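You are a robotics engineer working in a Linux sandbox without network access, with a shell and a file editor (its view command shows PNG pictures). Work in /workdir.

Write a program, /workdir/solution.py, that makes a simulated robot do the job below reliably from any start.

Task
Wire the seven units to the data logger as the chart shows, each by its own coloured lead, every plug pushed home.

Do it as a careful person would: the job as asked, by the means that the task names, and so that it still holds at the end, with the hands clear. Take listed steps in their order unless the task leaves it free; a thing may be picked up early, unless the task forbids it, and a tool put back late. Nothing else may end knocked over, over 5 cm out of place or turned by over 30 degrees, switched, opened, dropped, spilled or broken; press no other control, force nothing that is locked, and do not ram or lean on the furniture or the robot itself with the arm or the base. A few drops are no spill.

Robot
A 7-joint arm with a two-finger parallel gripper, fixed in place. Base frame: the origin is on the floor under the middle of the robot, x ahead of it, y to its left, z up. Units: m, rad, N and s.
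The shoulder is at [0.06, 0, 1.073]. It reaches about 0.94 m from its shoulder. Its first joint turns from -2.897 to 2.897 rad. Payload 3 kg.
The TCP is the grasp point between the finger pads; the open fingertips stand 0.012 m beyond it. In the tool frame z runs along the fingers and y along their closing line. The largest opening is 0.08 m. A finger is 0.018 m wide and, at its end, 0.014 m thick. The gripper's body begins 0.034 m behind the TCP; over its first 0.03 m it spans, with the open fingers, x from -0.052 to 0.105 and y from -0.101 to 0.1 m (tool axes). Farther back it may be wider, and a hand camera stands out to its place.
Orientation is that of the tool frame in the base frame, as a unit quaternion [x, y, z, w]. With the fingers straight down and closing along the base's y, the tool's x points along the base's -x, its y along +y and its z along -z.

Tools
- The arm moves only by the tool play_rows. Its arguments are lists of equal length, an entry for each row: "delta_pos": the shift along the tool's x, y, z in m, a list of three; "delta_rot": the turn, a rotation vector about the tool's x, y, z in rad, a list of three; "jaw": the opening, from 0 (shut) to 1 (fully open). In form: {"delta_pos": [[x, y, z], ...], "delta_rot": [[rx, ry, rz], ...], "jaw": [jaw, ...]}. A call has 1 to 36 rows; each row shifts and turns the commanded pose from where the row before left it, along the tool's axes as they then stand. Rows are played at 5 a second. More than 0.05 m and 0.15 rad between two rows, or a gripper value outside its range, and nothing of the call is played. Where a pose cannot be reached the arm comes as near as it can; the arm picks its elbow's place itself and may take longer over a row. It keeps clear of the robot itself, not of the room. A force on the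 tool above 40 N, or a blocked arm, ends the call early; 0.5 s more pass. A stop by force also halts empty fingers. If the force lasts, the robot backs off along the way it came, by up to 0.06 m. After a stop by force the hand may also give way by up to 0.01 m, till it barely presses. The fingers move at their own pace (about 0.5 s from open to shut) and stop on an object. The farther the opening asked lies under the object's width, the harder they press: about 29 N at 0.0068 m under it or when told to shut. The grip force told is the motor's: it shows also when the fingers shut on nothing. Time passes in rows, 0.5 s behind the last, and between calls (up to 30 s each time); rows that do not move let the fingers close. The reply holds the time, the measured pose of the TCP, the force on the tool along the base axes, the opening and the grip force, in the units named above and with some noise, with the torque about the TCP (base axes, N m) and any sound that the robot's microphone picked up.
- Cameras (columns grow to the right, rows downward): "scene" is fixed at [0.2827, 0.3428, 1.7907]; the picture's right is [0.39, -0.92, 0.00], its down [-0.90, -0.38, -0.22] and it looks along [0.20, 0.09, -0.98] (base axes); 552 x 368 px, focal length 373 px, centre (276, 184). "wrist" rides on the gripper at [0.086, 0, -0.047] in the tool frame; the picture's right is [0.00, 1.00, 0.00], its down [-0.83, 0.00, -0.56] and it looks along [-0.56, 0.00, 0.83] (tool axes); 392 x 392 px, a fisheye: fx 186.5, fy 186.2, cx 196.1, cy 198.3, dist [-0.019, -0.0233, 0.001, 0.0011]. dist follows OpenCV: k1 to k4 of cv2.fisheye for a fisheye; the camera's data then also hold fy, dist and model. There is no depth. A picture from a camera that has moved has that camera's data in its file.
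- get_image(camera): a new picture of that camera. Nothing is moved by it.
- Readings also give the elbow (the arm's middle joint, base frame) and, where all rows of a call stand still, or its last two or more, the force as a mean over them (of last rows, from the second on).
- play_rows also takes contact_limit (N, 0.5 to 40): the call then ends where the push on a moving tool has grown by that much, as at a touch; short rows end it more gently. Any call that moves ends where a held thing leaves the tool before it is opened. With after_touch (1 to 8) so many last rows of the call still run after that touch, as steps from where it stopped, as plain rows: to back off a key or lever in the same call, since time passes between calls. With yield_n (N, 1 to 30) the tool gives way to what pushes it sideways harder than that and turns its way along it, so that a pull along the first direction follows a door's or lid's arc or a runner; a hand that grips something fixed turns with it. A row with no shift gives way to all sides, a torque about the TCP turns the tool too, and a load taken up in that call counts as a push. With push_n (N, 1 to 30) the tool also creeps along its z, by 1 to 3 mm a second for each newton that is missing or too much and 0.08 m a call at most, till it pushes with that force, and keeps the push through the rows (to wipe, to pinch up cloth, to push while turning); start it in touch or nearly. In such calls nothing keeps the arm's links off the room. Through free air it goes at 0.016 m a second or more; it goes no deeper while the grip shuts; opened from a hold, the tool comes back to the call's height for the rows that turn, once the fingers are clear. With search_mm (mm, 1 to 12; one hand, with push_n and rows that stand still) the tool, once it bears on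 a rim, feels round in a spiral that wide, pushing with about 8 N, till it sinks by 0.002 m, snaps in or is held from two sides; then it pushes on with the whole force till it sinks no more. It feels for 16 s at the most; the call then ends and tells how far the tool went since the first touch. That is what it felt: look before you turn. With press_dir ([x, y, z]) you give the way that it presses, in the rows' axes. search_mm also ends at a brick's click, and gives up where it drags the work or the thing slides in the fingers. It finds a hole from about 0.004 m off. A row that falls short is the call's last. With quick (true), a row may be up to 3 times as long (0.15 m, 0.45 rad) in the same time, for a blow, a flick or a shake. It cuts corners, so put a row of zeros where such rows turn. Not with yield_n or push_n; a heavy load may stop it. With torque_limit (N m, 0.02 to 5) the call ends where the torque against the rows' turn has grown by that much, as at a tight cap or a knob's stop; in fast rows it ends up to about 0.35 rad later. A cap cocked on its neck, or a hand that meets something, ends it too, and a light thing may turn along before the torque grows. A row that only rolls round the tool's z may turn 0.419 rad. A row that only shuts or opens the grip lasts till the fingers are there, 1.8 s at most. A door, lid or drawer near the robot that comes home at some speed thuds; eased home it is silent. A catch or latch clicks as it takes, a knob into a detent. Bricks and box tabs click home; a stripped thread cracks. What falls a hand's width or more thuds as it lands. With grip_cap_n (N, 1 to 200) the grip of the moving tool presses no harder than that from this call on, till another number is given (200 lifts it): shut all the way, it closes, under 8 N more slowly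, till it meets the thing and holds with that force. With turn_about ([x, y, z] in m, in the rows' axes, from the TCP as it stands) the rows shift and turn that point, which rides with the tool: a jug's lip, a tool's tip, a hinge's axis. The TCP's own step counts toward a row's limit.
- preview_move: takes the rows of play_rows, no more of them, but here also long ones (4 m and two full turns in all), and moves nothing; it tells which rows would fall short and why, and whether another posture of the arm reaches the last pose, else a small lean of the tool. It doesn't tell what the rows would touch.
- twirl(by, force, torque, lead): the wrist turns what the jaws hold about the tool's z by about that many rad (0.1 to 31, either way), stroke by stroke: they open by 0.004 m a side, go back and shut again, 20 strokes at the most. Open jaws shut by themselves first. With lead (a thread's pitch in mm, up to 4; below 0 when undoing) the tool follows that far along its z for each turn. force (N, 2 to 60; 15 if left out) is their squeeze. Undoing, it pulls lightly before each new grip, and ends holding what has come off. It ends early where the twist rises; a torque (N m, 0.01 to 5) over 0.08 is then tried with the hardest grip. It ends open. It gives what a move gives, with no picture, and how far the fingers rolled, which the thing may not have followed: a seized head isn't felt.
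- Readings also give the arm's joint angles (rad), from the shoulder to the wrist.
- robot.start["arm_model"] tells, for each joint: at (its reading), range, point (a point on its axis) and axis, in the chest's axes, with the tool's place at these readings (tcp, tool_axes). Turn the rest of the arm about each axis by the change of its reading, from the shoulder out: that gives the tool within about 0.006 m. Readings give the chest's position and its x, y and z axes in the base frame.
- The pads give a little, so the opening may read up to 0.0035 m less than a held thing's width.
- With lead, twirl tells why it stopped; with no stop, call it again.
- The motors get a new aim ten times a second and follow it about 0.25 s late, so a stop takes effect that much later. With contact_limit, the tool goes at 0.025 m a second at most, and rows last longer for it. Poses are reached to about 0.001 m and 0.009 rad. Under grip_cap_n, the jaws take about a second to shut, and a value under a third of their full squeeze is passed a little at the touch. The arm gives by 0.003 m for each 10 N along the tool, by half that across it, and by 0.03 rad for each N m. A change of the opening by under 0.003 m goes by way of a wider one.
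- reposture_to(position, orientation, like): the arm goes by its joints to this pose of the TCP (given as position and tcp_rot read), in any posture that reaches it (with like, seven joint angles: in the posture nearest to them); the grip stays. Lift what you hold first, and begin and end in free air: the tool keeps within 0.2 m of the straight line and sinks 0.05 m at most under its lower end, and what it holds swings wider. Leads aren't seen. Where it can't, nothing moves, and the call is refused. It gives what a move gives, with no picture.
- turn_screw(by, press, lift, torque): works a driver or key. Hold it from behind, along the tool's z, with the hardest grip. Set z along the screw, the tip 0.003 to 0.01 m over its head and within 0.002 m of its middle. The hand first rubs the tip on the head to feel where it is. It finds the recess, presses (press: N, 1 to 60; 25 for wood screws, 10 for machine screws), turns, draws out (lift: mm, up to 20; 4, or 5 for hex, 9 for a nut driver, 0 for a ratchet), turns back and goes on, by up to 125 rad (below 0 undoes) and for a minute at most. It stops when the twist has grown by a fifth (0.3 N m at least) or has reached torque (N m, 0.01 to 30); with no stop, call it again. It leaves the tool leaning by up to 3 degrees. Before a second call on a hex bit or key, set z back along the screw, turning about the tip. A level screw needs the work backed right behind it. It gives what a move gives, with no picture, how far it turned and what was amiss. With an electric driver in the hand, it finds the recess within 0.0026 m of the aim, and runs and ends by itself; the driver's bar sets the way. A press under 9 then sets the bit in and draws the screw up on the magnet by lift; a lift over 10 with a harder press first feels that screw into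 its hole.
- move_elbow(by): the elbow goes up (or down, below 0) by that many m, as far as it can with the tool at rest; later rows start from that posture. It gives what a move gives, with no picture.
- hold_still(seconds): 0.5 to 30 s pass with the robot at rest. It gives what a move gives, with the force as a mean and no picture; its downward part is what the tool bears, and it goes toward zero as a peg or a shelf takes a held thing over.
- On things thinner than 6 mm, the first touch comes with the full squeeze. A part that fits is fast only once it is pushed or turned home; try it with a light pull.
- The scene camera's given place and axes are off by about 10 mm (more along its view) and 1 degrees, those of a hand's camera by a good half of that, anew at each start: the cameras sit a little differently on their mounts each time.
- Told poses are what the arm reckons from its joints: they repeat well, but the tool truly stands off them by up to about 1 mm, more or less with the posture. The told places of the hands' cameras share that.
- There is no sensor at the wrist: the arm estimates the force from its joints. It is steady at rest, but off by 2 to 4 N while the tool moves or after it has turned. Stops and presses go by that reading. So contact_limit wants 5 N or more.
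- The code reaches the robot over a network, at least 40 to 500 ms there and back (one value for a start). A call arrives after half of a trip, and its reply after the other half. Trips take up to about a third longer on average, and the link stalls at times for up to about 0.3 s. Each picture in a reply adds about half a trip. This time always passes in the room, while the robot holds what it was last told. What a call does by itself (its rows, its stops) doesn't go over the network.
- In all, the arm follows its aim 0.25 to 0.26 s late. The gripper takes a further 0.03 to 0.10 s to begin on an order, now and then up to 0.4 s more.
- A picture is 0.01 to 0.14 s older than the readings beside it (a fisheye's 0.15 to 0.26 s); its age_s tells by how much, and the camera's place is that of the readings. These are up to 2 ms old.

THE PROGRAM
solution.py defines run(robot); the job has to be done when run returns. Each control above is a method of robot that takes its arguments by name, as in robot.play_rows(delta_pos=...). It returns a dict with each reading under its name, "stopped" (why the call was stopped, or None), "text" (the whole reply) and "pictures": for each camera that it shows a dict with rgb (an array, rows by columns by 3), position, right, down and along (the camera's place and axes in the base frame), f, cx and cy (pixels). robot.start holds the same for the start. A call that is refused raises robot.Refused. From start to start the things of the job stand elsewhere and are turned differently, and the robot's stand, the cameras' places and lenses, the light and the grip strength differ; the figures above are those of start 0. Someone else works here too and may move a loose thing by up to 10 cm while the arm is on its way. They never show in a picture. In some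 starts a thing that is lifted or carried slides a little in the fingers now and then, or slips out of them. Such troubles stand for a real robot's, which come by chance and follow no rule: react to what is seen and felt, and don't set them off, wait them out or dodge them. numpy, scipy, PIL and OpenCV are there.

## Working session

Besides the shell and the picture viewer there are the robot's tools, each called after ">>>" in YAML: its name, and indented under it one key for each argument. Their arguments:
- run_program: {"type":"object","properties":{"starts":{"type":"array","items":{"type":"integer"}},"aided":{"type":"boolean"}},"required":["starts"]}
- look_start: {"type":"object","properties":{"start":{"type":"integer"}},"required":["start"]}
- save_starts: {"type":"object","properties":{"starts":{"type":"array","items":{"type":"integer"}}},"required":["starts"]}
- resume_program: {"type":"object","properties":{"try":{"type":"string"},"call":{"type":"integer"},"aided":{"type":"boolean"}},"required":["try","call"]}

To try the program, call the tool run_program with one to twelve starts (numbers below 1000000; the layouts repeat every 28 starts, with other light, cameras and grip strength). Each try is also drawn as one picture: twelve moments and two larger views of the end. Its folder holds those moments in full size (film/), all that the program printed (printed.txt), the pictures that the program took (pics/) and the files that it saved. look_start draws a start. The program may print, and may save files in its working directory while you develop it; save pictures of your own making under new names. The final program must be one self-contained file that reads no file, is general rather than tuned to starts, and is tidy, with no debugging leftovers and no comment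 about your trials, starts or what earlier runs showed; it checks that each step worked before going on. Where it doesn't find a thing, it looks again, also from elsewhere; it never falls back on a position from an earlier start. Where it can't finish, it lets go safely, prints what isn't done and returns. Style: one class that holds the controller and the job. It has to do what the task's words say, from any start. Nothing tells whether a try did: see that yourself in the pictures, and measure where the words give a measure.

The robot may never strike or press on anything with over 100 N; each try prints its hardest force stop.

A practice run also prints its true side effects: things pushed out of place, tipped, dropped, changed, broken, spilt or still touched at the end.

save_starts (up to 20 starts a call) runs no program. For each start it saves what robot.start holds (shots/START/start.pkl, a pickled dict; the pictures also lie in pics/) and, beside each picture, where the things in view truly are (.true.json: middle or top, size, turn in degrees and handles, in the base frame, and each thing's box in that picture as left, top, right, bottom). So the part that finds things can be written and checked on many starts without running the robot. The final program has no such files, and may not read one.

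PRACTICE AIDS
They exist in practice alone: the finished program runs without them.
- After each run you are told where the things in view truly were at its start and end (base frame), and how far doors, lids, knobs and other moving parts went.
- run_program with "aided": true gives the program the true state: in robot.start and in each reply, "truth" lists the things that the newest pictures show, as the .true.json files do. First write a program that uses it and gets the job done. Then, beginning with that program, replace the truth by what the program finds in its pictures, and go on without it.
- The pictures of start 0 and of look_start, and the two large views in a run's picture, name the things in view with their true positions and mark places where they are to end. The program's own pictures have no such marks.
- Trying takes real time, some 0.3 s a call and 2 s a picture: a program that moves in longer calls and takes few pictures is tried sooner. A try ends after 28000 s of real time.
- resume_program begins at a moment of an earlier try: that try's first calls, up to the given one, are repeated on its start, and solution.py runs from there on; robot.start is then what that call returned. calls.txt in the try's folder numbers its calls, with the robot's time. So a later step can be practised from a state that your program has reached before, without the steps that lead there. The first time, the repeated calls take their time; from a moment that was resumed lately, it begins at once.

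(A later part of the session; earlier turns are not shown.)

```bash
cd /workdir; cat src/h_take.py
```

```text
    # ---------------------------------------------------------------- taking a plug

    def footprint(self, plug, back, front, margin):
        """A map of the cells under a plug, from so far behind its middle to so far before it."""
        half = LEADS[plug.colour].width / 2 + margin
        corners = np.array([[-half, -back, 0], [half, -back, 0], [half, front, 0], [-half, front, 0]])
        corners = plug.centre + corners @ plug.axes.T
        return cv2.fillConvexPoly(np.zeros(MAP_SHAPE, np.float32), np.int32(self.cells(corners) * 16), 1, shift=4)

    def clutter(self, scene, plug, path):
        """A function that gives what stands in a rectangle over a floor, a plug and its own cable aside.

        It gives five areas in mm²: of flat, low and high cables, of loose plugs and of fixed things.
        """
        top, loose, fixed = np.zeros((3, *MAP_SHAPE), np.float32)
        fixed[round(-MAP_CORNER[1] / 0.001) - 1:] = 1
        for other in scene.plugs:
            if other.colour != plug.colour or np.linalg.norm(other.centre - plug.centre) > 0.012:
                loose += self.footprint(other, BODY / 2 + 0.003, BODY / 2 + LEADS[other.colour].tip, 0.001)
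        for socket, colour in self.filled.items():
            # At the height of the sockets the fingers are wider than at their tips.
            fixed += self.footprint(self.seated(socket, colour), BODY / 2 + 0.022, BODY / 2, 0.003)
            fixed += self.footprint(self.seated(socket, colour), BODY / 2 + 0.004, BODY / 2, 0.012)
        own = self.footprint(plug, BODY / 2 + SLEEVE, BODY / 2 + 0.006, 0.005) * np.float32(plug.centre[2] + 0.018)
        for place, _ in path:
            cv2.circle(own, np.int32(self.cells(place)).tolist(), 5, place[2] + 0.014, -1)
        tip = self.footprint(plug, -BODY / 2, BODY / 2 + 0.02, 0.002) * (plug.centre[2] + 0.018)
        for colour, cover in scene.cover.items():
            ceiling = np.maximum(own * (colour == plug.colour), tip * (colour == "white"))
            lead = (cover > 0.45) & ((ceiling == 0) | (scene.height[colour] > ceiling))
            lead = cv2.morphologyEx(np.uint8(lead), cv2.MORPH_OPEN, np.ones((2, 2)))
            top = np.maximum(top, lead * np.maximum(scene.height[colour], 0.001))
            loose += cv2.morphologyEx(lead * (scene.height[colour] < 0.02), cv2.MORPH_OPEN,
                                      cv2.getStructuringElement(cv2.MORPH_ELLIPSE, (11, 11)))
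        layers = np.dstack([top, 0.016 * (loose > 0), HOUSING_Z * (fixed > 0)]).astype(np.float32)

        def areas(centre, heading, across, along, floor=0.0, headroom=1.0):
            spots = centre + self.grid(np.arange(*across, 0.001), np.arange(*along, 0.001), 0.0) @ self.level(heading).T
            cable, plugs, things = (self.pick(layers, self.cells(spots), cv2.INTER_NEAREST) - floor).T
            cable = cable * (cable < headroom)
            raised, high = np.clip((cable - 0.005) / 0.003, 0, 1), np.clip((cable - 0.016) / 0.006, 0, 1)
            return np.sum([(cable > 0) - raised, raised - high, high, plugs > 0, things > 0], (1, 2))

        return areas

    def hand_fits(self, place, heading, floor=0.0):
        """Whether the hand, with its fingers down on a floor, stays clear of the devices and their plugs."""
        sine, cosine = np.sin(heading), np.cos(heading)
        need = 0.004 + 0.1 * abs(sine) + max(0.022 * cosine, -0.11 * cosine)
        nearest = place[0] + 0.06 * np.sign(sine) * cosine
        if floor < 0.008 and any(abs(socket.x - nearest) < 0.08 for socket in self.filled):
            need += 0.035 * abs(sine)
        before_logger = abs(place[0]) < 0.16
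        return abs(heading) < 2.2 and -place[1] > max(need, 0.041 * before_logger)

    @staticmethod
    def lean(grip):
        """The tilt for a pinch: upright, but leaning near the faces so that the hand's body stays off the devices."""
        return np.interp(-grip.place[1] - 0.04 * abs(np.sin(grip.heading)), (0.042, 0.053), (TILT, UPRIGHT))

    def rate_grip(self, areas, place, heading, width, skew, play, run=0.0, aside=0.0, floor=0.0):
        """What it costs to close the fingers on something over a floor.

        They may slide up to it by a run along its cable, or come in from aside and push high cables away.
        """
        gap, thin = (width + 0.022 * abs(np.tan(skew))) / 2 + play, width < 0.006
        span = -gap - FINGER, gap + FINGER
        found = areas(place - run * self.forward(heading), heading + skew, span, (-0.01, 0.013), floor,
                      HEADROOM if aside else 1)
        cost = (2.5 if thin else 6) * skew ** 2 + 0.3 * (play < 0.004) + found @ (0, 1 / 12, 1 / 15, 1 / 3, 1 / 3)
        flat = found[0]
        if run:
            swept = areas(place, heading, span, (0.013 - run, 0.011))
            cost += 0.4 + 10 * run + swept @ (1 / 200, 1 / 25, 1 / 150, 1 / 80, 1 / 3)
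            flat += swept[0]
        if aside:
            entry = areas(place, heading + skew, np.add(span, aside) + [-0.002, 0.002], (-0.017, 0.013),
                          floor + HEADROOM - 0.005)
            cost += 0.5 + 20 * abs(aside) + entry @ (1 / 15, 1 / 15, 1 / 15, 1 / 3, 1 / 3)
        cost += flat / 8 if thin else min(flat / 20, 1)
        cost += sum(3 * (np.linalg.norm((place - spot)[:2]) < reach) for spot, reach in self.missed)
        return Grip(cost, place, heading + skew, width, 2 * gap, flat > 8 and not thin, run, aside, floor)

    def plan_grip(self, plug, areas):
        """The least hindered way to grip a plug for plugging it in, or None."""
        kind, heading, grips = LEADS[plug.colour], self.heading(plug.axes), []
        for run, aside in [(run, 0) for run in (0, 0.02, 0.035, 0.05)] + [(0, aside) for aside in ASIDE]:
            ends = -BODY / 2 - run, BODY / 2 + kind.tip - run
            sides = -kind.width / 2, kind.width / 2
            covered = areas(plug.centre, heading, sides, ends, 0, HEADROOM if aside else 1)[1:3].sum()
            for skew, back, play, shift in product((0, -0.15, 0.15, -0.3, 0.3, -0.45, 0.45), (0.0025, 0, 0.006),
                                                   (0.005, 0.003), (0, -0.0015, 0.0015)):
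                place = plug.centre + self.level(heading) @ [shift, -back, 0]
                entry = place - run * self.forward(heading) + aside * self.level(heading + skew)[:, 0]
                if self.hand_fits(place, heading + skew) and self.hand_fits(entry, heading + skew):
                    grip = self.rate_grip(areas, place, heading, kind.width, skew, play, run, aside)
                    extra = covered / 20 + 100 * abs(back - 0.0025) + 200 * abs(shift)
                    grips.append(grip._replace(cost=grip.cost + extra))
        return min(grips, key=lambda grip: grip.cost, default=None)

    def holds_on(self, plug, path, areas):
        """The least hindered hold at each place along a plug's cable and, where it is seen, on the plug itself."""
        kind = LEADS[plug.colour]
        places = [(place, heading, 0.0045, BODY / 2 + SLEEVE + 0.004 * (i + 1), 0.5 + 0.04 * i)
                  for i, (place, heading) in enumerate(path)]
        if plug.match:
            on_plug = ((0.003, kind.width, 0), (0.009, kind.width, 0), (0.014, kind.width, 0.3), (0.026, 0.008, 0.5),
                       (-0.013, kind.width, 1.5), (-0.025, kind.mouth[0] - 0.001, 2))
            places += [(plug.centre - back * plug.axes[:, 1], self.heading(plug.axes), size, back, extra)
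                       for back, size, extra in on_plug]
        for place, heading, size, back, extra in places:
            floor, holds = max(place[2] - 0.008, 0), []
            for skew, reverse in product(np.linspace(-0.75, 0.75, 7), (0, 1)):
                facing = (heading + np.pi * (1 + reverse)) % (2 * np.pi) - np.pi
                if self.hand_fits(place, facing + skew, floor) and place[1] > TABLE_FRONT and place[0] < TABLE_END:
                    high = areas(place, facing + skew, (-0.025, 0.025), (-0.01, 0.013), floor + HEADROOM)[:3].any()
                    for aside in [0] + ASIDE * bool(high):
                        if self.hand_fits(place + aside * self.level(facing + skew)[:, 0], facing + skew, floor):
                            grip = self.rate_grip(areas, place, facing, size, skew, 0.0035, 0, aside, floor)
                            holds.append(Hold(grip.cost + extra + reverse, grip, back, heading))
            yield from sorted(holds, key=lambda hold: hold.cost)[:1]

    def slack_left(self, plug, hold, place):
        """How much cable there is to spare between the lead's plugged-in end and a hold brought to a place."""
        return min([0.4 - max(hold.back, 0.2 * (plug.match == 0)) - np.hypot(place[0] - twin.centre[0], place[1])
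                    for twin in self.seated_ends(plug.colour)], default=1)

    def unrest(self, plug, spot):
        """What it costs to bring a plug to a spot: far off, hardly off at all, or where it was laid before."""
        away = np.linalg.norm((spot - plug.centre)[:2])
        again = sum(max(0.06 - np.linalg.norm(spot - before), 0) for before in self.laid)
        return 12 * away + 60 * max(0.04 - away, 0) + 30 * again

    def plan_lift(self, plug, hold, areas):
        """The cost of lifting a plug to a place with room for the fingers, and that place."""
        def cost(spot):
            place = spot - hold.back * AHEAD
            retreat = (hold.grip.place - place) @ self.forward(hold.pointing)
            return (areas(spot, 0, (-0.033, 0.033), (-0.025, 0.03)) @ [1 / 150, 1 / 50, 1 / 60, 1 / 30, 1 / 30]
                    + areas(place, 0, (-0.022, 0.022), (-0.012, 0.012)) @ [0, 1 / 100, 1 / 100, 1 / 30, 1 / 30]
                    + 100 * max(-self.slack_left(plug, hold, place), retreat - 0.06, 0) + self.unrest(plug, spot))

        behind = areas(hold.grip.place, hold.pointing, (-0.018, 0.018), (-0.035, -0.009), hold.grip.floor)
        spots = self.grid(np.clip(plug.centre[0] + np.arange(-0.11, 0.115, 0.01), -0.5, 0.32),
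                          np.arange(-0.2, -0.075, 0.01), 0.0)
        spot = min(spots.reshape(-1, 3), key=cost)
        return behind @ (0, 0.01, 0.01, 0.017, 0.017) + 0.5 * cost(spot), spot

    def plan_drag(self, plug, hold, areas):
        """The cost of dragging a plug by its cable to a place with room for the fingers, and where the hand goes."""
        start, kind, drags = hold.grip.place * [1, 1, 0], LEADS[plug.colour], []
        for far, veer in product((0.04, 0.055, 0.07, 0.09, 0.11), np.linspace(-1.2, 1.2, 9)):
            goal = start - far * self.forward(hold.pointing + veer)
            line = (plug.centre - goal) * [1, 1, 0]
            heading, pulled = np.arctan2(-line[0], line[1]), np.linalg.norm(line) - hold.back
            spot = goal + hold.back * self.forward(heading)
            fits = self.hand_fits(goal, hold.grip.heading) and goal[1] > TABLE_FRONT and goal[0] < TABLE_END
            if fits and pulled > 0.02:
                after = self.rate_grip(areas, spot, heading, kind.width, 0, 0.005).cost
                after += 5 * (not self.hand_fits(spot, heading))
                snagged = areas(spot, heading, (-0.01, 0.01), (-0.02, pulled - 0.014))
                swept = areas(goal, hold.pointing + veer, (-0.018, 0.018), (-0.012, far - 0.01), hold.grip.floor)
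                hindrance = snagged @ (0.01, 0.01, 0.003, 0.005, 0.005) + swept @ (0.003, 0.012, 0.02, 0.003, 0.3)
                drags.append((1 + 0.4 * min(after, 10) + hindrance + 0.4 * veer ** 2 + 0.5 * self.unrest(plug, spot)
                              + 100 * max(-self.slack_left(plug, hold, goal), 0), goal))
        return min(drags, key=lambda drag: drag[0], default=(np.inf, None))

    def plan_draw(self, plug, path, areas):
        """The least hindered way to free a plug, as a hold and a goal, or None.

        A cable that is lifted far behind its plug takes a lasting kink, so there it is only dragged.
        """
        best = None
        for hold in sorted(self.holds_on(plug, path, areas), key=lambda hold: hold.cost):
            if best is None or hold.cost + 0.3 < best[0].cost:
                cost, goal = (self.plan_lift if hold.back < LIFT_REACH else self.plan_drag)(plug, hold, areas)
                if hold.cost + cost < (best[0].cost if best else np.inf):
                    best = hold._replace(cost=hold.cost + cost), goal
        return best

    def lower(self, place, aside, opening):
        """Lower the open fingers gently, coming in from aside; gives by how much something stopped them short."""
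        self.move((place + aside + 0.055 * UP, None, FAST), jaw=opening)
        self.move((place + aside + 0.016 * UP, None, 0.012), *[(place + 0.016 * UP, None, 0.007)] * bool(aside.any()))
        if self.move((place, None, SLOW), contact_limit=6):
            return 0.0
        short = self.place[2] - place[2]
        self.move((np.r_[place[:2], self.place[2] + 0.001], None, SLOW))
        return short

    def refit(self, scene, plug, *views):
        others = [other for other in scene.plugs if np.linalg.norm(other.centre - plug.centre) > 0.012]
        return self.fit_plug(views, plug, LIFTED, others)

    def look_again(self, scene, plug, grip, tilt):
        """The plug as it is seen from close over a grip."""
        self.travel(np.r_[grip.place[:2], 0.08], self.hand(grip.heading, tilt), jaw=0.06, rest=2)
        near = self.look()
        found = self.refit(scene, plug, scene.views[0], near)
        self.note("near", near, plug, found)
        if found.match < plug.match - 0.35 or np.linalg.norm((found.centre - plug.centre)[:2]) > 0.008:
            raise self.Failed(f"the {plug.colour} plug no longer lies where it did")
        return found

    @staticmethod
    def stoop(plug, path):
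        """By how much a plug's middle is raised and its nose dips, going by the height of its cable."""
        kind, behind = LEADS[plug.colour], BODY / 2 + SLEEVE + 0.004
        rise = path[0][0][2] - kind.height / 2 if path else 0.0
        rise *= rise > 0.004
        slope = min(rise / (behind + BODY / 2), (rise + 0.0035) / (behind + BODY / 2 + kind.tip + 0.003))
        raised = max(plug.centre[2] - kind.height / 2 - 0.0015, rise - behind * slope)
        return raised, np.arcsin(np.clip((rise - raised) / behind, 0, 0.5))

    def take(self, scene, plug, path, grip, tilt):
        """Grip a plug; gives its pose in the tool's axes."""
        kind, (raised, dip) = LEADS[plug.colour], self.stoop(plug, path)
        self.missed.append((grip.place, 0.005))
        found = self.look_again(scene, plug, grip, max(tilt - dip, 0.03))
        place = np.r_[(grip.place + found.centre - plug.centre)[:2], GRIP_Z + max(raised, 0.0035 * grip.shallow)]
        run = grip.run * self.forward(self.heading(found.axes))
        aside = grip.aside * self.level(grip.heading)[:, 0]
        if self.lower(place - run, aside, grip.opening) > (0.002 if grip.shallow else 0.0055):
            raise self.Failed(f"something lies in the way of the fingers at the {plug.colour} plug")
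        if grip.run and not self.move((self.place + run, None, SLOW), contact_limit=8):
            self.move((np.r_[(place - run)[:2], self.place[2]], None, SLOW))
            raise self.Failed(f"the fingers could not slide up to the {plug.colour} plug")
        self.move(jaw=0, rest=1)
        if self.reply["width"] > kind.width + 0.001 and not grip.shallow:
            self.move(jaw=grip.opening, rest=1)
            self.move((place + 0.004 * UP, None, SLOW))
            self.move(jaw=0, rest=1)
        if self.askew(kind) and self.hand_fits(place + 0.045 * AHEAD, grip.heading):
            self.grip_rolled(kind, np.r_[place[:2], 0.01 + raised], grip.heading)
        centre = (np.r_[found.centre[:2], kind.height / 2 + raised] - self.place) @ self.turn
        upright, askew = self.holds(kind.width), self.askew(kind)
        if (grip.run or grip.aside) and (upright or askew):
            self.move((self.place + (0.003 if grip.run else 0.012) * UP - run + aside, None, 0.008))
        if not upright:
            why = f"the fingers closed to {self.reply['width']:.4f} m on the {plug.colour} plug"
            if askew:
                self.missed.pop()
                self.upsets += 1
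                kink = self.plan_unkink(scene, plug, path) if self.upsets % 3 == 1 else None
                if kink:
                    self.unkink(kink)
                else:
                    self.turn_over(plug, grip.heading)
            raise self.Failed(why)
        self.missed.pop()
        axes = Rotation.from_euler("xz", [-dip, grip.heading]).as_matrix()
        return Plug(plug.colour, centre * [1, 0, 1], self.turn.T @ axes, 1)

    def askew(self, kind):
        """Whether the fingers hold an angular plug across its narrow side or across its edges."""
        across_edges = kind.width + 0.001 < self.reply["width"] < np.hypot(kind.width, kind.height)
        return not kind.round and (self.holds(kind.height) or across_edges)

    def grip_rolled(self, kind, centre, heading):
        """Close on a plug that rests on an edge with the hand rolled to either side, and set it flat."""
        place, axes, square = self.place, self.turn, self.hand(heading, 0.1)
        self.move(jaw=0.023, rest=1)
        for roll in (0.3, -0.3):
            rolled = Rotation.from_rotvec(roll * self.forward(heading)).as_matrix() @ square
            self.move((centre - 0.013 * rolled[:, 2], rolled, SLOW))
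            self.move((centre - 0.008 * rolled[:, 2], None, 0.001), contact_limit=6)
            self.move(jaw=0, rest=1)
            self.note("rolled", roll)
            if self.holds(kind.width):
                self.move((centre + (kind.height / 2 + 0.001) * UP, square, SLOW))
                self.move(jaw=kind.width + 0.002, rest=1)
                break
            self.move(jaw=0.023, rest=1)
        self.move((place, axes, SLOW))
        self.move(jaw=0, rest=1)

    def plan_unkink(self, scene, plug, path):
        """A grip on the sharpest bend in a plug's cable that the fingers can get at, or None."""
        areas, best = self.clutter(scene, plug, path), (0.55, None)
        for (before, first), (middle, _), (after, last) in zip(path[:40], path[3:], path[6:]):
            place, heading = (before + 2 * middle + after) / 4, ((first + last + np.pi) / 2) % np.pi - np.pi / 2
            if abs(last - first) > best[0] and self.hand_fits(place, heading) and place[1] > TABLE_FRONT:
                grip = self.rate_grip(areas, place, heading, 0.014, 0, 0.004, floor=max(place[2] - 0.01, 0))
                best = (abs(last - first), grip) if grip.cost < 3 else best
        return best[1]

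    def unkink(self, grip):
        """Let go of a plug, and squeeze straight the bend in its cable that keeps it from lying flat."""
        self.note("unkink", grip)
        self.let_go(0.023)
        self.travel(np.r_[grip.place[:2], 0.08], self.hand(grip.heading, self.lean(grip)))
        if self.lower(np.r_[grip.place[:2], grip.floor + PINCH_Z], np.zeros(3), grip.opening) < 0.004:
            self.move(jaw=0, rest=2)
        self.let_go(grip.opening)

    def turn_over(self, plug, heading):
        """Tip a plug that stands on its narrow side on to its broad side."""
        here, square = self.place, self.hand(heading, 0.1)
        spot = np.r_[here[0], min(here[1], -0.11 - 0.05 * abs(np.sin(heading))), CARRY_Z]
        for side in (1, -1) if self.upsets % 2 else (-1, 1):
            axes = Rotation.from_rotvec(0.85 * side * self.forward(heading)).as_matrix() @ square
            if self.reaches(spot, axes, as_it_stands=True):
                break
        self.move((here + 0.025 * UP, None, 0.012), (spot, square, 0.02), (spot, axes, 0.02))
        self.move(jaw=0.04, rest=3)
        self.move((spot + 0.04 * UP, axes, 0.02), (spot + 0.04 * UP, square, 0.02))
        self.moved(plug, spot)

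    def moved(self, plug, *places):
        """Note that a plug has left its place, and where it is to be sought now."""
        self.lying = [plug._replace(centre=place) for place in places] + [
            other for other in self.lying if np.linalg.norm(other.centre - plug.centre) > 0.012]

    def holds(self, size):
        return abs(self.reply["width"] - (size - 0.0008)) < 0.001

    def let_go(self, opening=0.013):
        """Open a little and rise clear."""
        self.move(jaw=max(self.reply["width"] + 0.005, opening, self.jaw * 0.08), rest=2)
        away = -self.turn[:, 2] / -self.turn[2, 2]
        self.move((self.place + 0.012 * away - 0.003 * AHEAD, None, 0.013),
                  (self.place + max(0.09 - self.place[2], 0.012) * away - 0.003 * AHEAD, None, 0.025))

    def cable_offset(self, colour, grip):
        """How far a cable runs beside a grip, as seen from close by."""
        self.travel(np.r_[grip.place[:2], 0.08 + 0.7 * grip.floor], self.hand(grip.heading, self.lean(grip)),
                    jaw=0.06, rest=2)
        view, across = self.look(), np.arange(-0.007, 0.0072, 0.0005)
        spots = grip.place + self.grid(across, np.arange(-0.003, 0.0035, 0.001), 0.0) @ self.level(grip.heading).T
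        shown = self.pick(self.lead_masks(view)[colour], self.project(view, spots)).mean(0)
        if shown.max() < 0.25:
            raise self.Failed(f"the {colour} cable no longer lies where it did")
        return self.level(grip.heading)[:, 0] * (shown @ across) / shown.sum()

    def pinch(self, scene, plug, hold):
        """Take a hold on a plug or on its cable, and come off the table with it."""
        grip = hold.grip
        self.missed.append((grip.place, 0.012))
        if hold.back < 0.027:
            shift = self.look_again(scene, plug, grip, self.lean(grip)).centre - plug.centre
        else:
            shift = self.cable_offset(plug.colour, grip)
        height = grip.floor + PINCH_Z + 0.004 * grip.shallow + 0.006 * (self.lean(grip) - UPRIGHT)
        place = np.r_[(grip.place + shift)[:2], height]
        aside = grip.aside * self.level(grip.heading)[:, 0]
        if self.lower(place, aside, grip.opening) > 0.004:
            raise self.Failed(f"something lies in the way of the fingers at the {plug.colour} lead")
        self.move(jaw=0, rest=1)
        if not max(0.0015, grip.width - 0.007) < self.reply["width"] < grip.width + 0.003:
            raise self.Failed(f"the fingers closed to {self.reply['width']:.4f} m on the {plug.colour} lead")
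        self.missed.pop()
        self.move((self.place + aside + 0.004 * UP, None, 0.007))

    def lift(self, plug, hold, goal):
        """Lift a plug out of the clutter and lay it down at a goal, pointing at the faces."""
        pointing = (hold.pointing + np.pi) % (2 * np.pi) - np.pi
        heading = np.clip(hold.grip.heading - pointing, -2.1, 2.1)
        trail = self.forward(pointing + heading - hold.grip.heading)
        retreat = (0.03 + max(plug.centre[1] + 0.01, 0)) * (hold.back > 0)
        back = self.place + 0.014 * UP - retreat * self.forward(pointing)
        back[1] = min(back[1], self.place[1])
        down = np.r_[(goal - hold.back * trail)[:2], PINCH_Z + np.interp(hold.back, (0.035, 0.05), (0.007, 0.015))]
        while not self.hand_fits(down, heading):
            down[1] -= 0.01
        high = 0.06 + max(0.5 * abs(hold.back), 2 * hold.grip.floor)
        over = np.r_[(down + (0.01 + hold.back / 2) * trail)[:2], high]
        self.moved(plug, down + hold.back * trail)
        if not self.move((back, None, 0.012), (np.r_[back[:2], high], None, 0.02),
                         (over, self.hand(heading, self.lean(hold.grip)), 0.02),
                         (down + 0.012 * UP + 0.008 * trail, None, 0.012)):
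            raise self.Failed(f"the {plug.colour} lead caught on its way")
        self.move((down, None, SLOW), contact_limit=6)

    def drag(self, plug, hold, goal):
        """Pull a plug along the table by its cable, the fingers just over what lies there."""
        line, here = (plug.centre - goal) * [1, 1, 0], self.place
        self.moved(plug, goal + hold.back * line / np.linalg.norm(line))
        if not self.move((here + 0.012 * UP, None, 0.006), (goal + (here[2] + 0.012) * UP, None, 0.008)):
            raise self.Failed(f"the {plug.colour} lead caught on its way")

    def draw_out(self, scene, plug, hold, goal):
        """Bring a plug to where the fingers have room."""
        self.note("draw", scene, plug, hold, goal)
        self.pinch(scene, plug, hold)
        (self.lift if hold.back < LIFT_REACH else self.drag)(plug, hold, goal)
        self.laid.append(self.lying[0].centre * [1, 1, 0])
        # A cable may spring up between the fingers; they open wide so as not to take it along.
        self.let_go(np.interp(hold.back, (0.035, 0.05), (0.013, 0.05)))
        self.note("freed")
```

```bash
cd /workdir; cat src/i_insert.py src/y0.py src/zdev.py
```

```text
    # ---------------------------------------------------------------- plugging in

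    @staticmethod
    def seated(socket, colour):
        return Plug(colour, np.array([socket.x, -BODY / 2, SOCKET_Z]), np.eye(3), 1)

    def seated_ends(self, colour):
        return [self.seated(socket, colour) for socket in self.chart[colour] if socket in self.filled]

    def stance(self, socket):
        """The hand's tilt, and the roll of a round plug, with which the arm reaches a socket."""
        stances = [(TILT, 0), (0.34, 0)] + [(0.34, roll) for roll in (-0.12, -0.22, -0.32) if socket.kind.round]
        for tilt, roll in stances:
            axes = Rotation.from_rotvec(roll * AHEAD).as_matrix() @ self.hand(0, tilt)
            if self.reaches([socket.x, -0.002, SOCKET_Z + 0.01], axes):
                break
        return tilt, roll

    @staticmethod
    def carrying(held, centre, roll):
        """The tool's pose that puts the held plug at a place, pointing at the faces."""
        axes = Rotation.from_rotvec(roll * AHEAD).as_matrix() @ held.axes.T
        return centre - axes @ held.centre, axes

    def carry(self, held, socket, roll):
        """Bring the held plug close before a socket."""
        here = self.place
        home, axes = self.carrying(held, self.seated(socket, held.colour).centre, roll)
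        goal = home - (socket.kind.tip + 0.007) * AHEAD
        self.move((np.r_[here[:2], 0.04], None, 0.015), (np.r_[here[0], min(here[1], -0.07), CARRY_Z], None, 0.025),
                  (np.r_[goal[0], -0.07, CARRY_Z], axes, 0.03), (np.r_[goal[:2], CARRY_Z], None, 0.02),
                  (goal, None, 0.012), rest=2)
        if self.reply["stopped"] or not self.holds(socket.kind.width):
            raise self.Failed(f"the {held.colour} plug slipped or caught on its way")

    def push(self, depth, limit):
        """Push straight ahead, up to a depth or a force."""
        self.move((np.r_[self.place[0], depth, self.place[2]], None, 0.001), contact_limit=limit)

    def regrip(self, socket, depth, tilt, roll):
        """Grip a plug that stands in a socket, its middle at this depth, anew and square."""
        turn = Rotation.from_rotvec(roll * AHEAD).as_matrix()
        place = np.array([socket.x, depth, SOCKET_Z]) + turn @ [0, -0.003, 0.009]
        self.move(jaw=socket.kind.width + 0.009, rest=2)
        self.move((place, turn @ self.hand(0, tilt), SLOW), contact_limit=8)
        self.move(jaw=0, rest=1)
        if not -0.003 < self.reply["width"] - socket.kind.width < 0.005:
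            raise self.Failed(f"the fingers found no plug in {socket.name}")

    def insert(self, held, socket, tilt, roll):
        """Put the held plug into the socket before it and push it home."""
        self.note("in hand", self.look(), held, socket)
        home, axes = self.carrying(held, self.seated(socket, held.colour).centre, roll)
        tip, heard = socket.kind.tip, len(self.sounds)

        def snapped():
            return "snap" in self.sounds[heard:]

        self.move((home - (tip + 0.003) * AHEAD, axes, 0.004))
        self.push(home[1] + 0.003, 10)
        self.note("entry", home, snapped())
        if not snapped() and self.measured_place()[1] < home[1] - tip + 0.0035:
            self.move((home - (tip + 0.001) * AHEAD, axes, 0.004))
            self.move(rest=2, push_n=15, search_mm=4, press_dir=(AHEAD @ self.turn).tolist())
            self.aim = self.measured()
            self.note("search", home, snapped())
            astray = np.linalg.norm((self.place - home)[::2]) > 0.006
            if not snapped() and (astray or self.place[1] < home[1] - tip + 0.003):
                self.move((np.r_[self.place[0], home[1] - tip - 0.012, self.place[2]], None, SLOW))
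                raise self.Failed(f"the {held.colour} plug did not find the mouth of {socket.name}")
        if not snapped():
            self.move((self.place - 0.001 * AHEAD, None, 0.002))
            self.push(home[1] + 0.008, 24)
            self.note("press", home, snapped())
        if not snapped():
            self.move((self.place - 0.001 * AHEAD, None, 0.002))
            self.regrip(socket, min(self.place[1] - home[1], 0) - BODY / 2, tilt, roll)
            self.push(self.place[1] + 0.015, 28)
            self.note("regrip", home, snapped())
        if not snapped():
            self.move((self.place - 0.025 * AHEAD, None, 0.003))
            raise self.Failed(f"the {held.colour} plug did not go home in {socket.name}")
        self.move((self.place - 0.0005 * AHEAD, None, 0.002))
        self.let_go()
        self.filled[socket] = held.colour

    def press_home(self, socket, depth):
        """Push home a plug that stands out of its socket, its middle at this depth."""
        tilt, roll = self.stance(socket)
        turn = Rotation.from_rotvec(roll * AHEAD).as_matrix()
        above = np.array([socket.x, depth, SOCKET_Z]) + turn @ [0, -0.008, 0.032]
        self.travel(above, turn @ self.hand(0, tilt), jaw=socket.kind.width + 0.009)
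        self.regrip(socket, depth, tilt, roll)
        self.push(self.place[1] - depth - BODY / 2 + 0.006, 24)
        self.note("regrip", np.array([socket.x, -0.017, 0.049]), "snap" in self.sounds)
        self.move((self.place - 0.0005 * AHEAD, None, 0.002))

    def put_down(self):
        """Lay down whatever the fingers hold, back from the faces, and rise clear."""
        if self.jaw == 0 and self.reply["width"] > 0.002 and self.place[2] > 0.028:
            here = self.place
            things = [plug.centre for plug in self.lying] + [[socket.x, -0.1, 0] for socket in self.filled]
            spots = self.grid(np.clip(here[0] + np.arange(-0.06, 0.065, 0.01), -0.5, 0.32), min(here[1], -0.11), 0.0)
            spot = max(spots, key=lambda spot: min([np.linalg.norm(spot - thing) for thing in things] + [0.06])
                       - 0.2 * abs(spot[0] - here[0]))
            self.move((np.r_[here[:2], CARRY_Z], None, 0.015), (spot + CARRY_Z * UP, self.hand(), 0.02),
                      (spot + 0.035 * UP, None, 0.012))
            self.move((spot + (GRIP_Z + 0.004) * UP, None, SLOW), contact_limit=6)
        self.let_go()

def find(w,colour,x):
    if not w.lying: w.look_down(x,-0.2)
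    view=w.seek(colour); scene=w.survey(view)
    plug=min([w.refit(scene,p,*scene.views) for p in scene.plugs if p.colour==colour],key=lambda p:abs(p.centre[0]-x))
    path=w.own_cable(scene,plug); w.note('plan',scene,plug,None,None,w.open_ends(colour)[0])
    print('true',w.true(colour),'bends',np.degrees(np.diff([w.heading(plug.axes)]+[h for _,h in path[:30]])).round().astype(int).tolist(),'z',[round(p[2]*1000) for p,_ in path[:30:3]])
    return scene,plug,path
def probe(w,plug):
    w.travel(np.r_[plug.centre[:2],0.08],w.hand(w.heading(plug.axes),0.1),jaw=0.03)
    w.lower(np.r_[plug.centre[:2],GRIP_Z],np.zeros(3),0.028); w.move(jaw=0,rest=1); print('PROBE',w.reply['width']); w.let_go()
def squeeze(w,path,i,span=3):
    a,b=path[max(i-span,0)],path[i+span]; heading=(a[1]+b[1])/2; place=(a[0]+b[0]+2*path[i][0])/4
    heading=(heading+np.pi/2)%np.pi-np.pi/2 if abs(heading)>2 else heading
    w.travel(np.r_[place[:2],0.07],w.hand(heading,0.05),jaw=0.03)
    w.lower(np.r_[place[:2],PINCH_Z],np.zeros(3),0.022); w.move(jaw=0,rest=2); print('squeeze',i,w.reply['width']); w.look(); w.let_go(0.02)
def tplug(w,colour,near):
    c,h,t=min(w.true(colour),key=lambda x:np.linalg.norm(np.array(x[0][:2])/1000-near[:2])); return np.array(c)/1000,np.radians(h)
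def sweep(w,colour,near,side,height,roll=0.17,far=0.045,verbose=True):
    kind=LEADS[colour]; c,h=tplug(w,colour,near); e=side*w.level(h)[:,0]; gap=kind.width+0.002
    axes=Rotation.from_rotvec(-side*roll*w.forward(h)).as_matrix()@w.hand(h,0.05)
    lead=axes[:,1]*np.sign(axes[:,1]@e)*gap/2+axes[:,2]*FINGERTIP
    p0=np.r_[c[:2],height]-e*(0.011+0.014)-lead
    w.travel(p0+0.04*UP,axes,jaw=gap); w.move((p0,None,0.008),rest=1); out=[]
    for k in range(1,int(far/0.005)+1):
        w.move((p0+e*0.005*k+UP*np.clip(0.005*k-0.015,0,0.014)*np.sin(roll),None,0.0025)); q,_=tplug(w,colour,c+e*0.01)
        out.append((round((q-c)@e*1000),round(q[2]*1000,1),round(w.reply['wrist_force'][2])))
    q,h2=tplug(w,colour,c+e*0.01)
    here=w.place; w.move((np.r_[(here+axes[:,2]*0.009)[:2],GRIP_Z],w.hand(h,0.05),0.003),contact_limit=6); w.move(jaw=0,rest=1)
    print('sweep',side,height,out,'dh %.0f'%np.degrees(h2-h),'z',mm(w.place[2]),'W',w.reply['width']); w.let_go(); q,_=tplug(w,colour,q); print('   after',mm(q)); return q
def fold(w,colour,path,i,t0=-0.4,t1=1.0,high=0.09,back=True):
    place,heading=path[i]; heading=(heading+np.pi)%(2*np.pi)-np.pi; z=max(place[2]-0.006,0)+PINCH_Z+0.002
    w.travel(np.r_[place[:2],0.08],w.hand(heading,t0),jaw=0.03)
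    off=w.turn[:,2]*0.007
    w.lower(np.r_[(place-off)[:2],z],np.zeros(3),0.016); w.move(jaw=0,rest=1); print('pinch',i,mm(place),w.reply['width'])
    up=np.r_[w.place[:2],high]
    w.move((up,None,0.012),rest=1); print('  up',w.true(colour)[:2])
    w.move((up,w.hand(heading,t1),0.012),rest=2); print('  tilted',w.true(colour),np.degrees(np.arccos(-w.turn[2,2])).round()); w.look()
    if back: w.move((up-0.02*UP,w.hand(heading,0.5),0.012),rest=1); print('  back',w.true(colour))
    w.move(jaw=0.05,rest=3); w.move((up+0.04*UP,w.hand(heading,0.1),0.02)); print('  after',w.true(colour))
def relay(w,colour,path,i,side,yaw=1.5,unyaw=0.0):
    place,heading=path[i]; heading=(heading+np.pi)%(2*np.pi)-np.pi; z=max(place[2]-0.008,0)+PINCH_Z; b=0.028+0.004*i
    w.travel(np.r_[place[:2],0.08],w.hand(heading,0.2),jaw=0.03)
    w.lower(np.r_[place[:2],z],np.zeros(3),0.016); w.move(jaw=0,rest=1); print('pinch',i,mm(place),w.reply['width'])
    T=lambda: [x for x in w.true(colour) if x[0][1]<-20]
    up=np.r_[w.place[:2],b+0.04]; h2=heading+side*yaw
    w.move((up,w.hand(heading,-0.5),0.012),rest=1); print('  up',T())
    w.move((up,w.hand(h2,-0.5),0.012),rest=1); print('  yawed',T())
    back=-w.forward(heading)
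    for f,zz,t in ((0.15,b+0.02,-0.5),(0.4,b,-0.4),(0.65,0.7*b,-0.25),(0.85,0.035,0),(0.9,0.02,0)):
        w.move((np.r_[(up+back*f*b)[:2],zz],w.hand(h2,t),0.008),rest=1); print('   lay',T())
    if unyaw: w.move((w.place,w.hand(h2-side*unyaw,0),0.008),rest=1); print('   unyaw',T())
    w.let_go(0.04); print('  after',T())
def roll(w,colour,near,side,far,b=0.036):
    c,h=tplug(w,colour,near); e=side*w.level(h)[:,0]; p=np.r_[(c-b*w.forward(h)-e*(0.001+far/4))[:2],FINGERTIP]
    T=lambda: [x for x in w.true(colour) if x[0][1]<-20]
    w.travel(p+0.03*UP,w.hand(h if abs(h)<2 else h-np.pi*np.sign(h),0),jaw=0); w.move((p+0.003*UP,None,0.005),rest=1); print('press',side,far,T(),mm(w.measured_place()[2]),w.reply['wrist_force'][2])
    for k in range(1,int(round(far/0.004))+1):
        w.move((p+0.003*UP+e*0.004*k,None,0.001),rest=1); print('    ',T(),w.reply['wrist_force'][2])
    w.move((w.place+0.01*UP,None,0.002),(w.place+0.05*UP,None,0.02)); print('  after',T()); return tplug(w,colour,near)[0]
def rolled(w,colour,near,r,gap=0.024):
    c,h=tplug(w,colour,near); axes=Rotation.from_rotvec(r*w.forward(h)).as_matrix()@w.hand(h,0.15)
    tips=(gap/2+0.014)*abs(np.sin(r)); p=c-0.002*w.forward(h)+axes[:,2]*((c[2]-tips)/-axes[2,2]-FINGERTIP)
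    w.travel(p-0.04*axes[:,2],axes,jaw=gap); w.move((p-0.008*axes[:,2],None,0.008)); w.move((p+0.004*axes[:,2],None,0.002),contact_limit=6)
    d=(w.measured_place()-p)@axes[:,2]; w.move((w.place-0.001*axes[:,2],None,0.002)); w.move(jaw=0,rest=1)
    print('rolled',r,'deeper',mm(d),'W',w.reply['width'],tall(w,colour),[x for x in w.true(colour) if x[0][1]<-20]); w.let_go(0.024)
def airturn(w,colour,near,r,gap=0.022,rows=1,high=0.13):
    T=lambda: [x for x in w.true(colour) if x[0][1]<-20]
    c,h=tplug(w,colour,near); p=np.r_[(c-0.003*w.forward(h))[:2],0.014]
    w.travel(p+0.05*UP,w.hand(h,0.05),jaw=0.03); w.lower(p,np.zeros(3),0.028); w.move(jaw=0,rest=1); w0=w.reply['width']
    up=np.r_[p[:2],high]; axes=Rotation.from_rotvec(r*w.forward(h)).as_matrix()@w.hand(h,0.05)
    w.move((up,None,0.015)); ok=w.reaches(up,axes)
    if ok:
        w.move((up,axes,0.02),rest=1); a=T(); w.look()
        z=[[0,0,0]]*(rows+2); w.reply=w.robot.play_rows(delta_pos=z,delta_rot=z,jaw=[gap/0.08]*rows+[0,0]); w.look()
        print('air',r,'W',w0,'->',w.reply['width'],a,T())
    else: print('air',r,'not reached')
    w.move((up,w.hand(h,0.05),0.02),(p+0.012*UP,None,0.015)); w.let_go(0.03); return tplug(w,colour,near)[0]
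def tall(w,colour):
    return [(mm((np.array(t['centre'])-w.origin)@w.axes),round((t['foot_top_z'][1]-t['foot_top_z'][0])*1000),t['tilt']) for t in w.reply['truth'] if t['name']==colour+' plug' and t['centre'][2]<0.775]


import pickle, time, traceback, copy
np.set_printoptions(suppress=True, linewidth=200)
mm=lambda p: (np.asarray(p)*1000).round(1).tolist()
class Rec:
    def __init__(s, robot):
        s.r = robot; s.start = robot.start; s.Refused = robot.Refused; s.log = [('start', {}, robot.start)]; s.notes=[]
    def __getattr__(s, name):
        def call(**kw):
            r = getattr(s.r, name)(**kw); s.log.append((name, kw, r))
            if r.get('stopped') and name == 'play_rows' and 'contact_limit' not in kw: print(f'   [{len(s.log)-1}] t={r["time_s"]} stop:', r['stopped'][:80], r['wrist_force'])
            if name=='play_rows' and ('heard: pop' in r['text'] or 'thud' in r['text']): print(f'   [{len(s.log)-1}] HEARD',[l for l in r['text'].splitlines() if l.startswith('heard')])
            return r
        return call
    def save(s): pickle.dump(s.log, open('log.pkl', 'wb')); pickle.dump(s.notes, open('notes.pkl', 'wb'))
class Dev(Wiring):
    def look(s,camera='wrist'):
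        v=super().look(camera); v.n=len(s.robot.log)-1; v.pose=(s.place,s.turn); return v
    def true(s,colour):
        out=[]
        for t in s.reply.get('truth',[]):
            if t['name']==colour+' plug':
                y=np.radians(t['yaw']+90);h=np.array([np.cos(y),np.sin(y),0])@s.axes
                out.append((mm((np.array(t['centre'])-s.origin)@s.axes),round(np.degrees(np.arctan2(-h[0],h[1]))),t.get('tilt')))
        return out
    def note(s,what,*a):
        n=len(s.robot.log)-1; F=(np.array(s.reply['wrist_force'])@s.axes).round(1).tolist(); t=f'[{n}] t={s.reply["time_s"]:.0f}'
        plain=lambda x: (x.n if hasattr(x,'n') else [v.n for v in x.views]) if isinstance(x,SimpleNamespace) else tuple(plain(y) for y in x) if isinstance(x,tuple) else x
        s.robot.notes.append((what,n,[plain(x) for x in a],(s.place,s.turn),[(k.name,c) for k,c in s.filled.items()]))
        G=lambda g,p: None if g is None else f"c{g.cost:.1f} h{np.degrees(g.heading):.0f} d{np.linalg.norm((g.place-p.centre)[:2])*1000:.0f}"+' sh'*bool(g.shallow)+f' RUN{g.run*1000:.0f}'*bool(g.run)+f' AS{g.aside*1000:.0f}'*bool(g.aside)+f' fl{g.floor*1000:.0f}'*bool(g.floor>0.001)
        H=lambda h,p: None if h is None else f'{h.cost:.1f} b{h.back*1000:.0f} ('+G(h.grip,p)+')'
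        if what=='touch': print('     touch',mm(a[0]),mm(a[1]),F,s.origin[2].round(4),s.reply['position'][2])
        if what=='found':
            pickle.dump((s.origin,s.axes,s.mount),open('cal.pkl','wb')); print('frame',s.origin.round(4),'mount',mm(s.mount))
        if what=='order': print('order',a[0],{k:round(float(v),1) for k,v in a[1].items()})
        if what=='plan':
            v,p,g,h,k=a; print(t,f'{p.colour}->{k.name} at',mm(p.centre[:2]),round(np.degrees(s.heading(p.axes))),'m%.2f'%p.match,'grip',G(g,p),'hold',H(h,p))
        if what=='refit':
            for q in a[1:]:
                if q.match<0.6 or q.centre[2]>0.011: print('   REFIT',q.colour,mm(q.centre),'m%.2f'%q.match)
        if what=='draw':
            v,p,h,goal=a; print('   DRAW',t,p.colour,mm(p.centre[:2]),H(h,p),'to',mm(goal[:2]))
        if what=='near':
            v,p,q=a; print('     near',mm((q.centre-p.centre)@p.axes),'pitch %.0f'%np.degrees(np.arcsin(q.axes[2,1])),'m%.2f'%q.match)
        if what=='unflip': print('   UNFLIP',t,s.reply['joint angles'],s.reply['stopped'])
        if what=='rolled': print('   ROLLED',t,a[0],s.reply['width'])
        if what=='unkink': print('   UNKINK',t,mm(a[0].place),'c%.1f'%a[0].cost)
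        if what=='freed':
            up=[x for c in LEADS if s.open_ends(c) for x in s.true(c) if x[0][2]>15 and x[0][1]<-20]
            if up: print('   HOOKED?',t,up)
        if what=='in hand':
            v,h,k=a; c=s.place+s.turn@h.centre
            print('     hand',k.name,'tilt %.0f'%np.degrees(np.arcsin(s.turn[1,2])),'w',s.reply['width'],[(np.round(np.array(x[0])-c*1000,1).tolist(),x[2]) for x in s.true(h.colour) if np.linalg.norm(np.array(x[0])-c*1000)<20])
        if what in('entry','search','press','regrip'):
            print('    ',what,mm(s.measured_place()-a[0]),'snap' if a[1] else '',F)
        if what=='seat':
            v,k,q=a; print('     seat',k.name,mm(q.centre-[k.x,-BODY/2,SOCKET_Z]),'m%.2f'%q.match,'gap %.1f h %.1f'%(1000*s.gap(q),np.degrees(s.heading(q.axes))))
```

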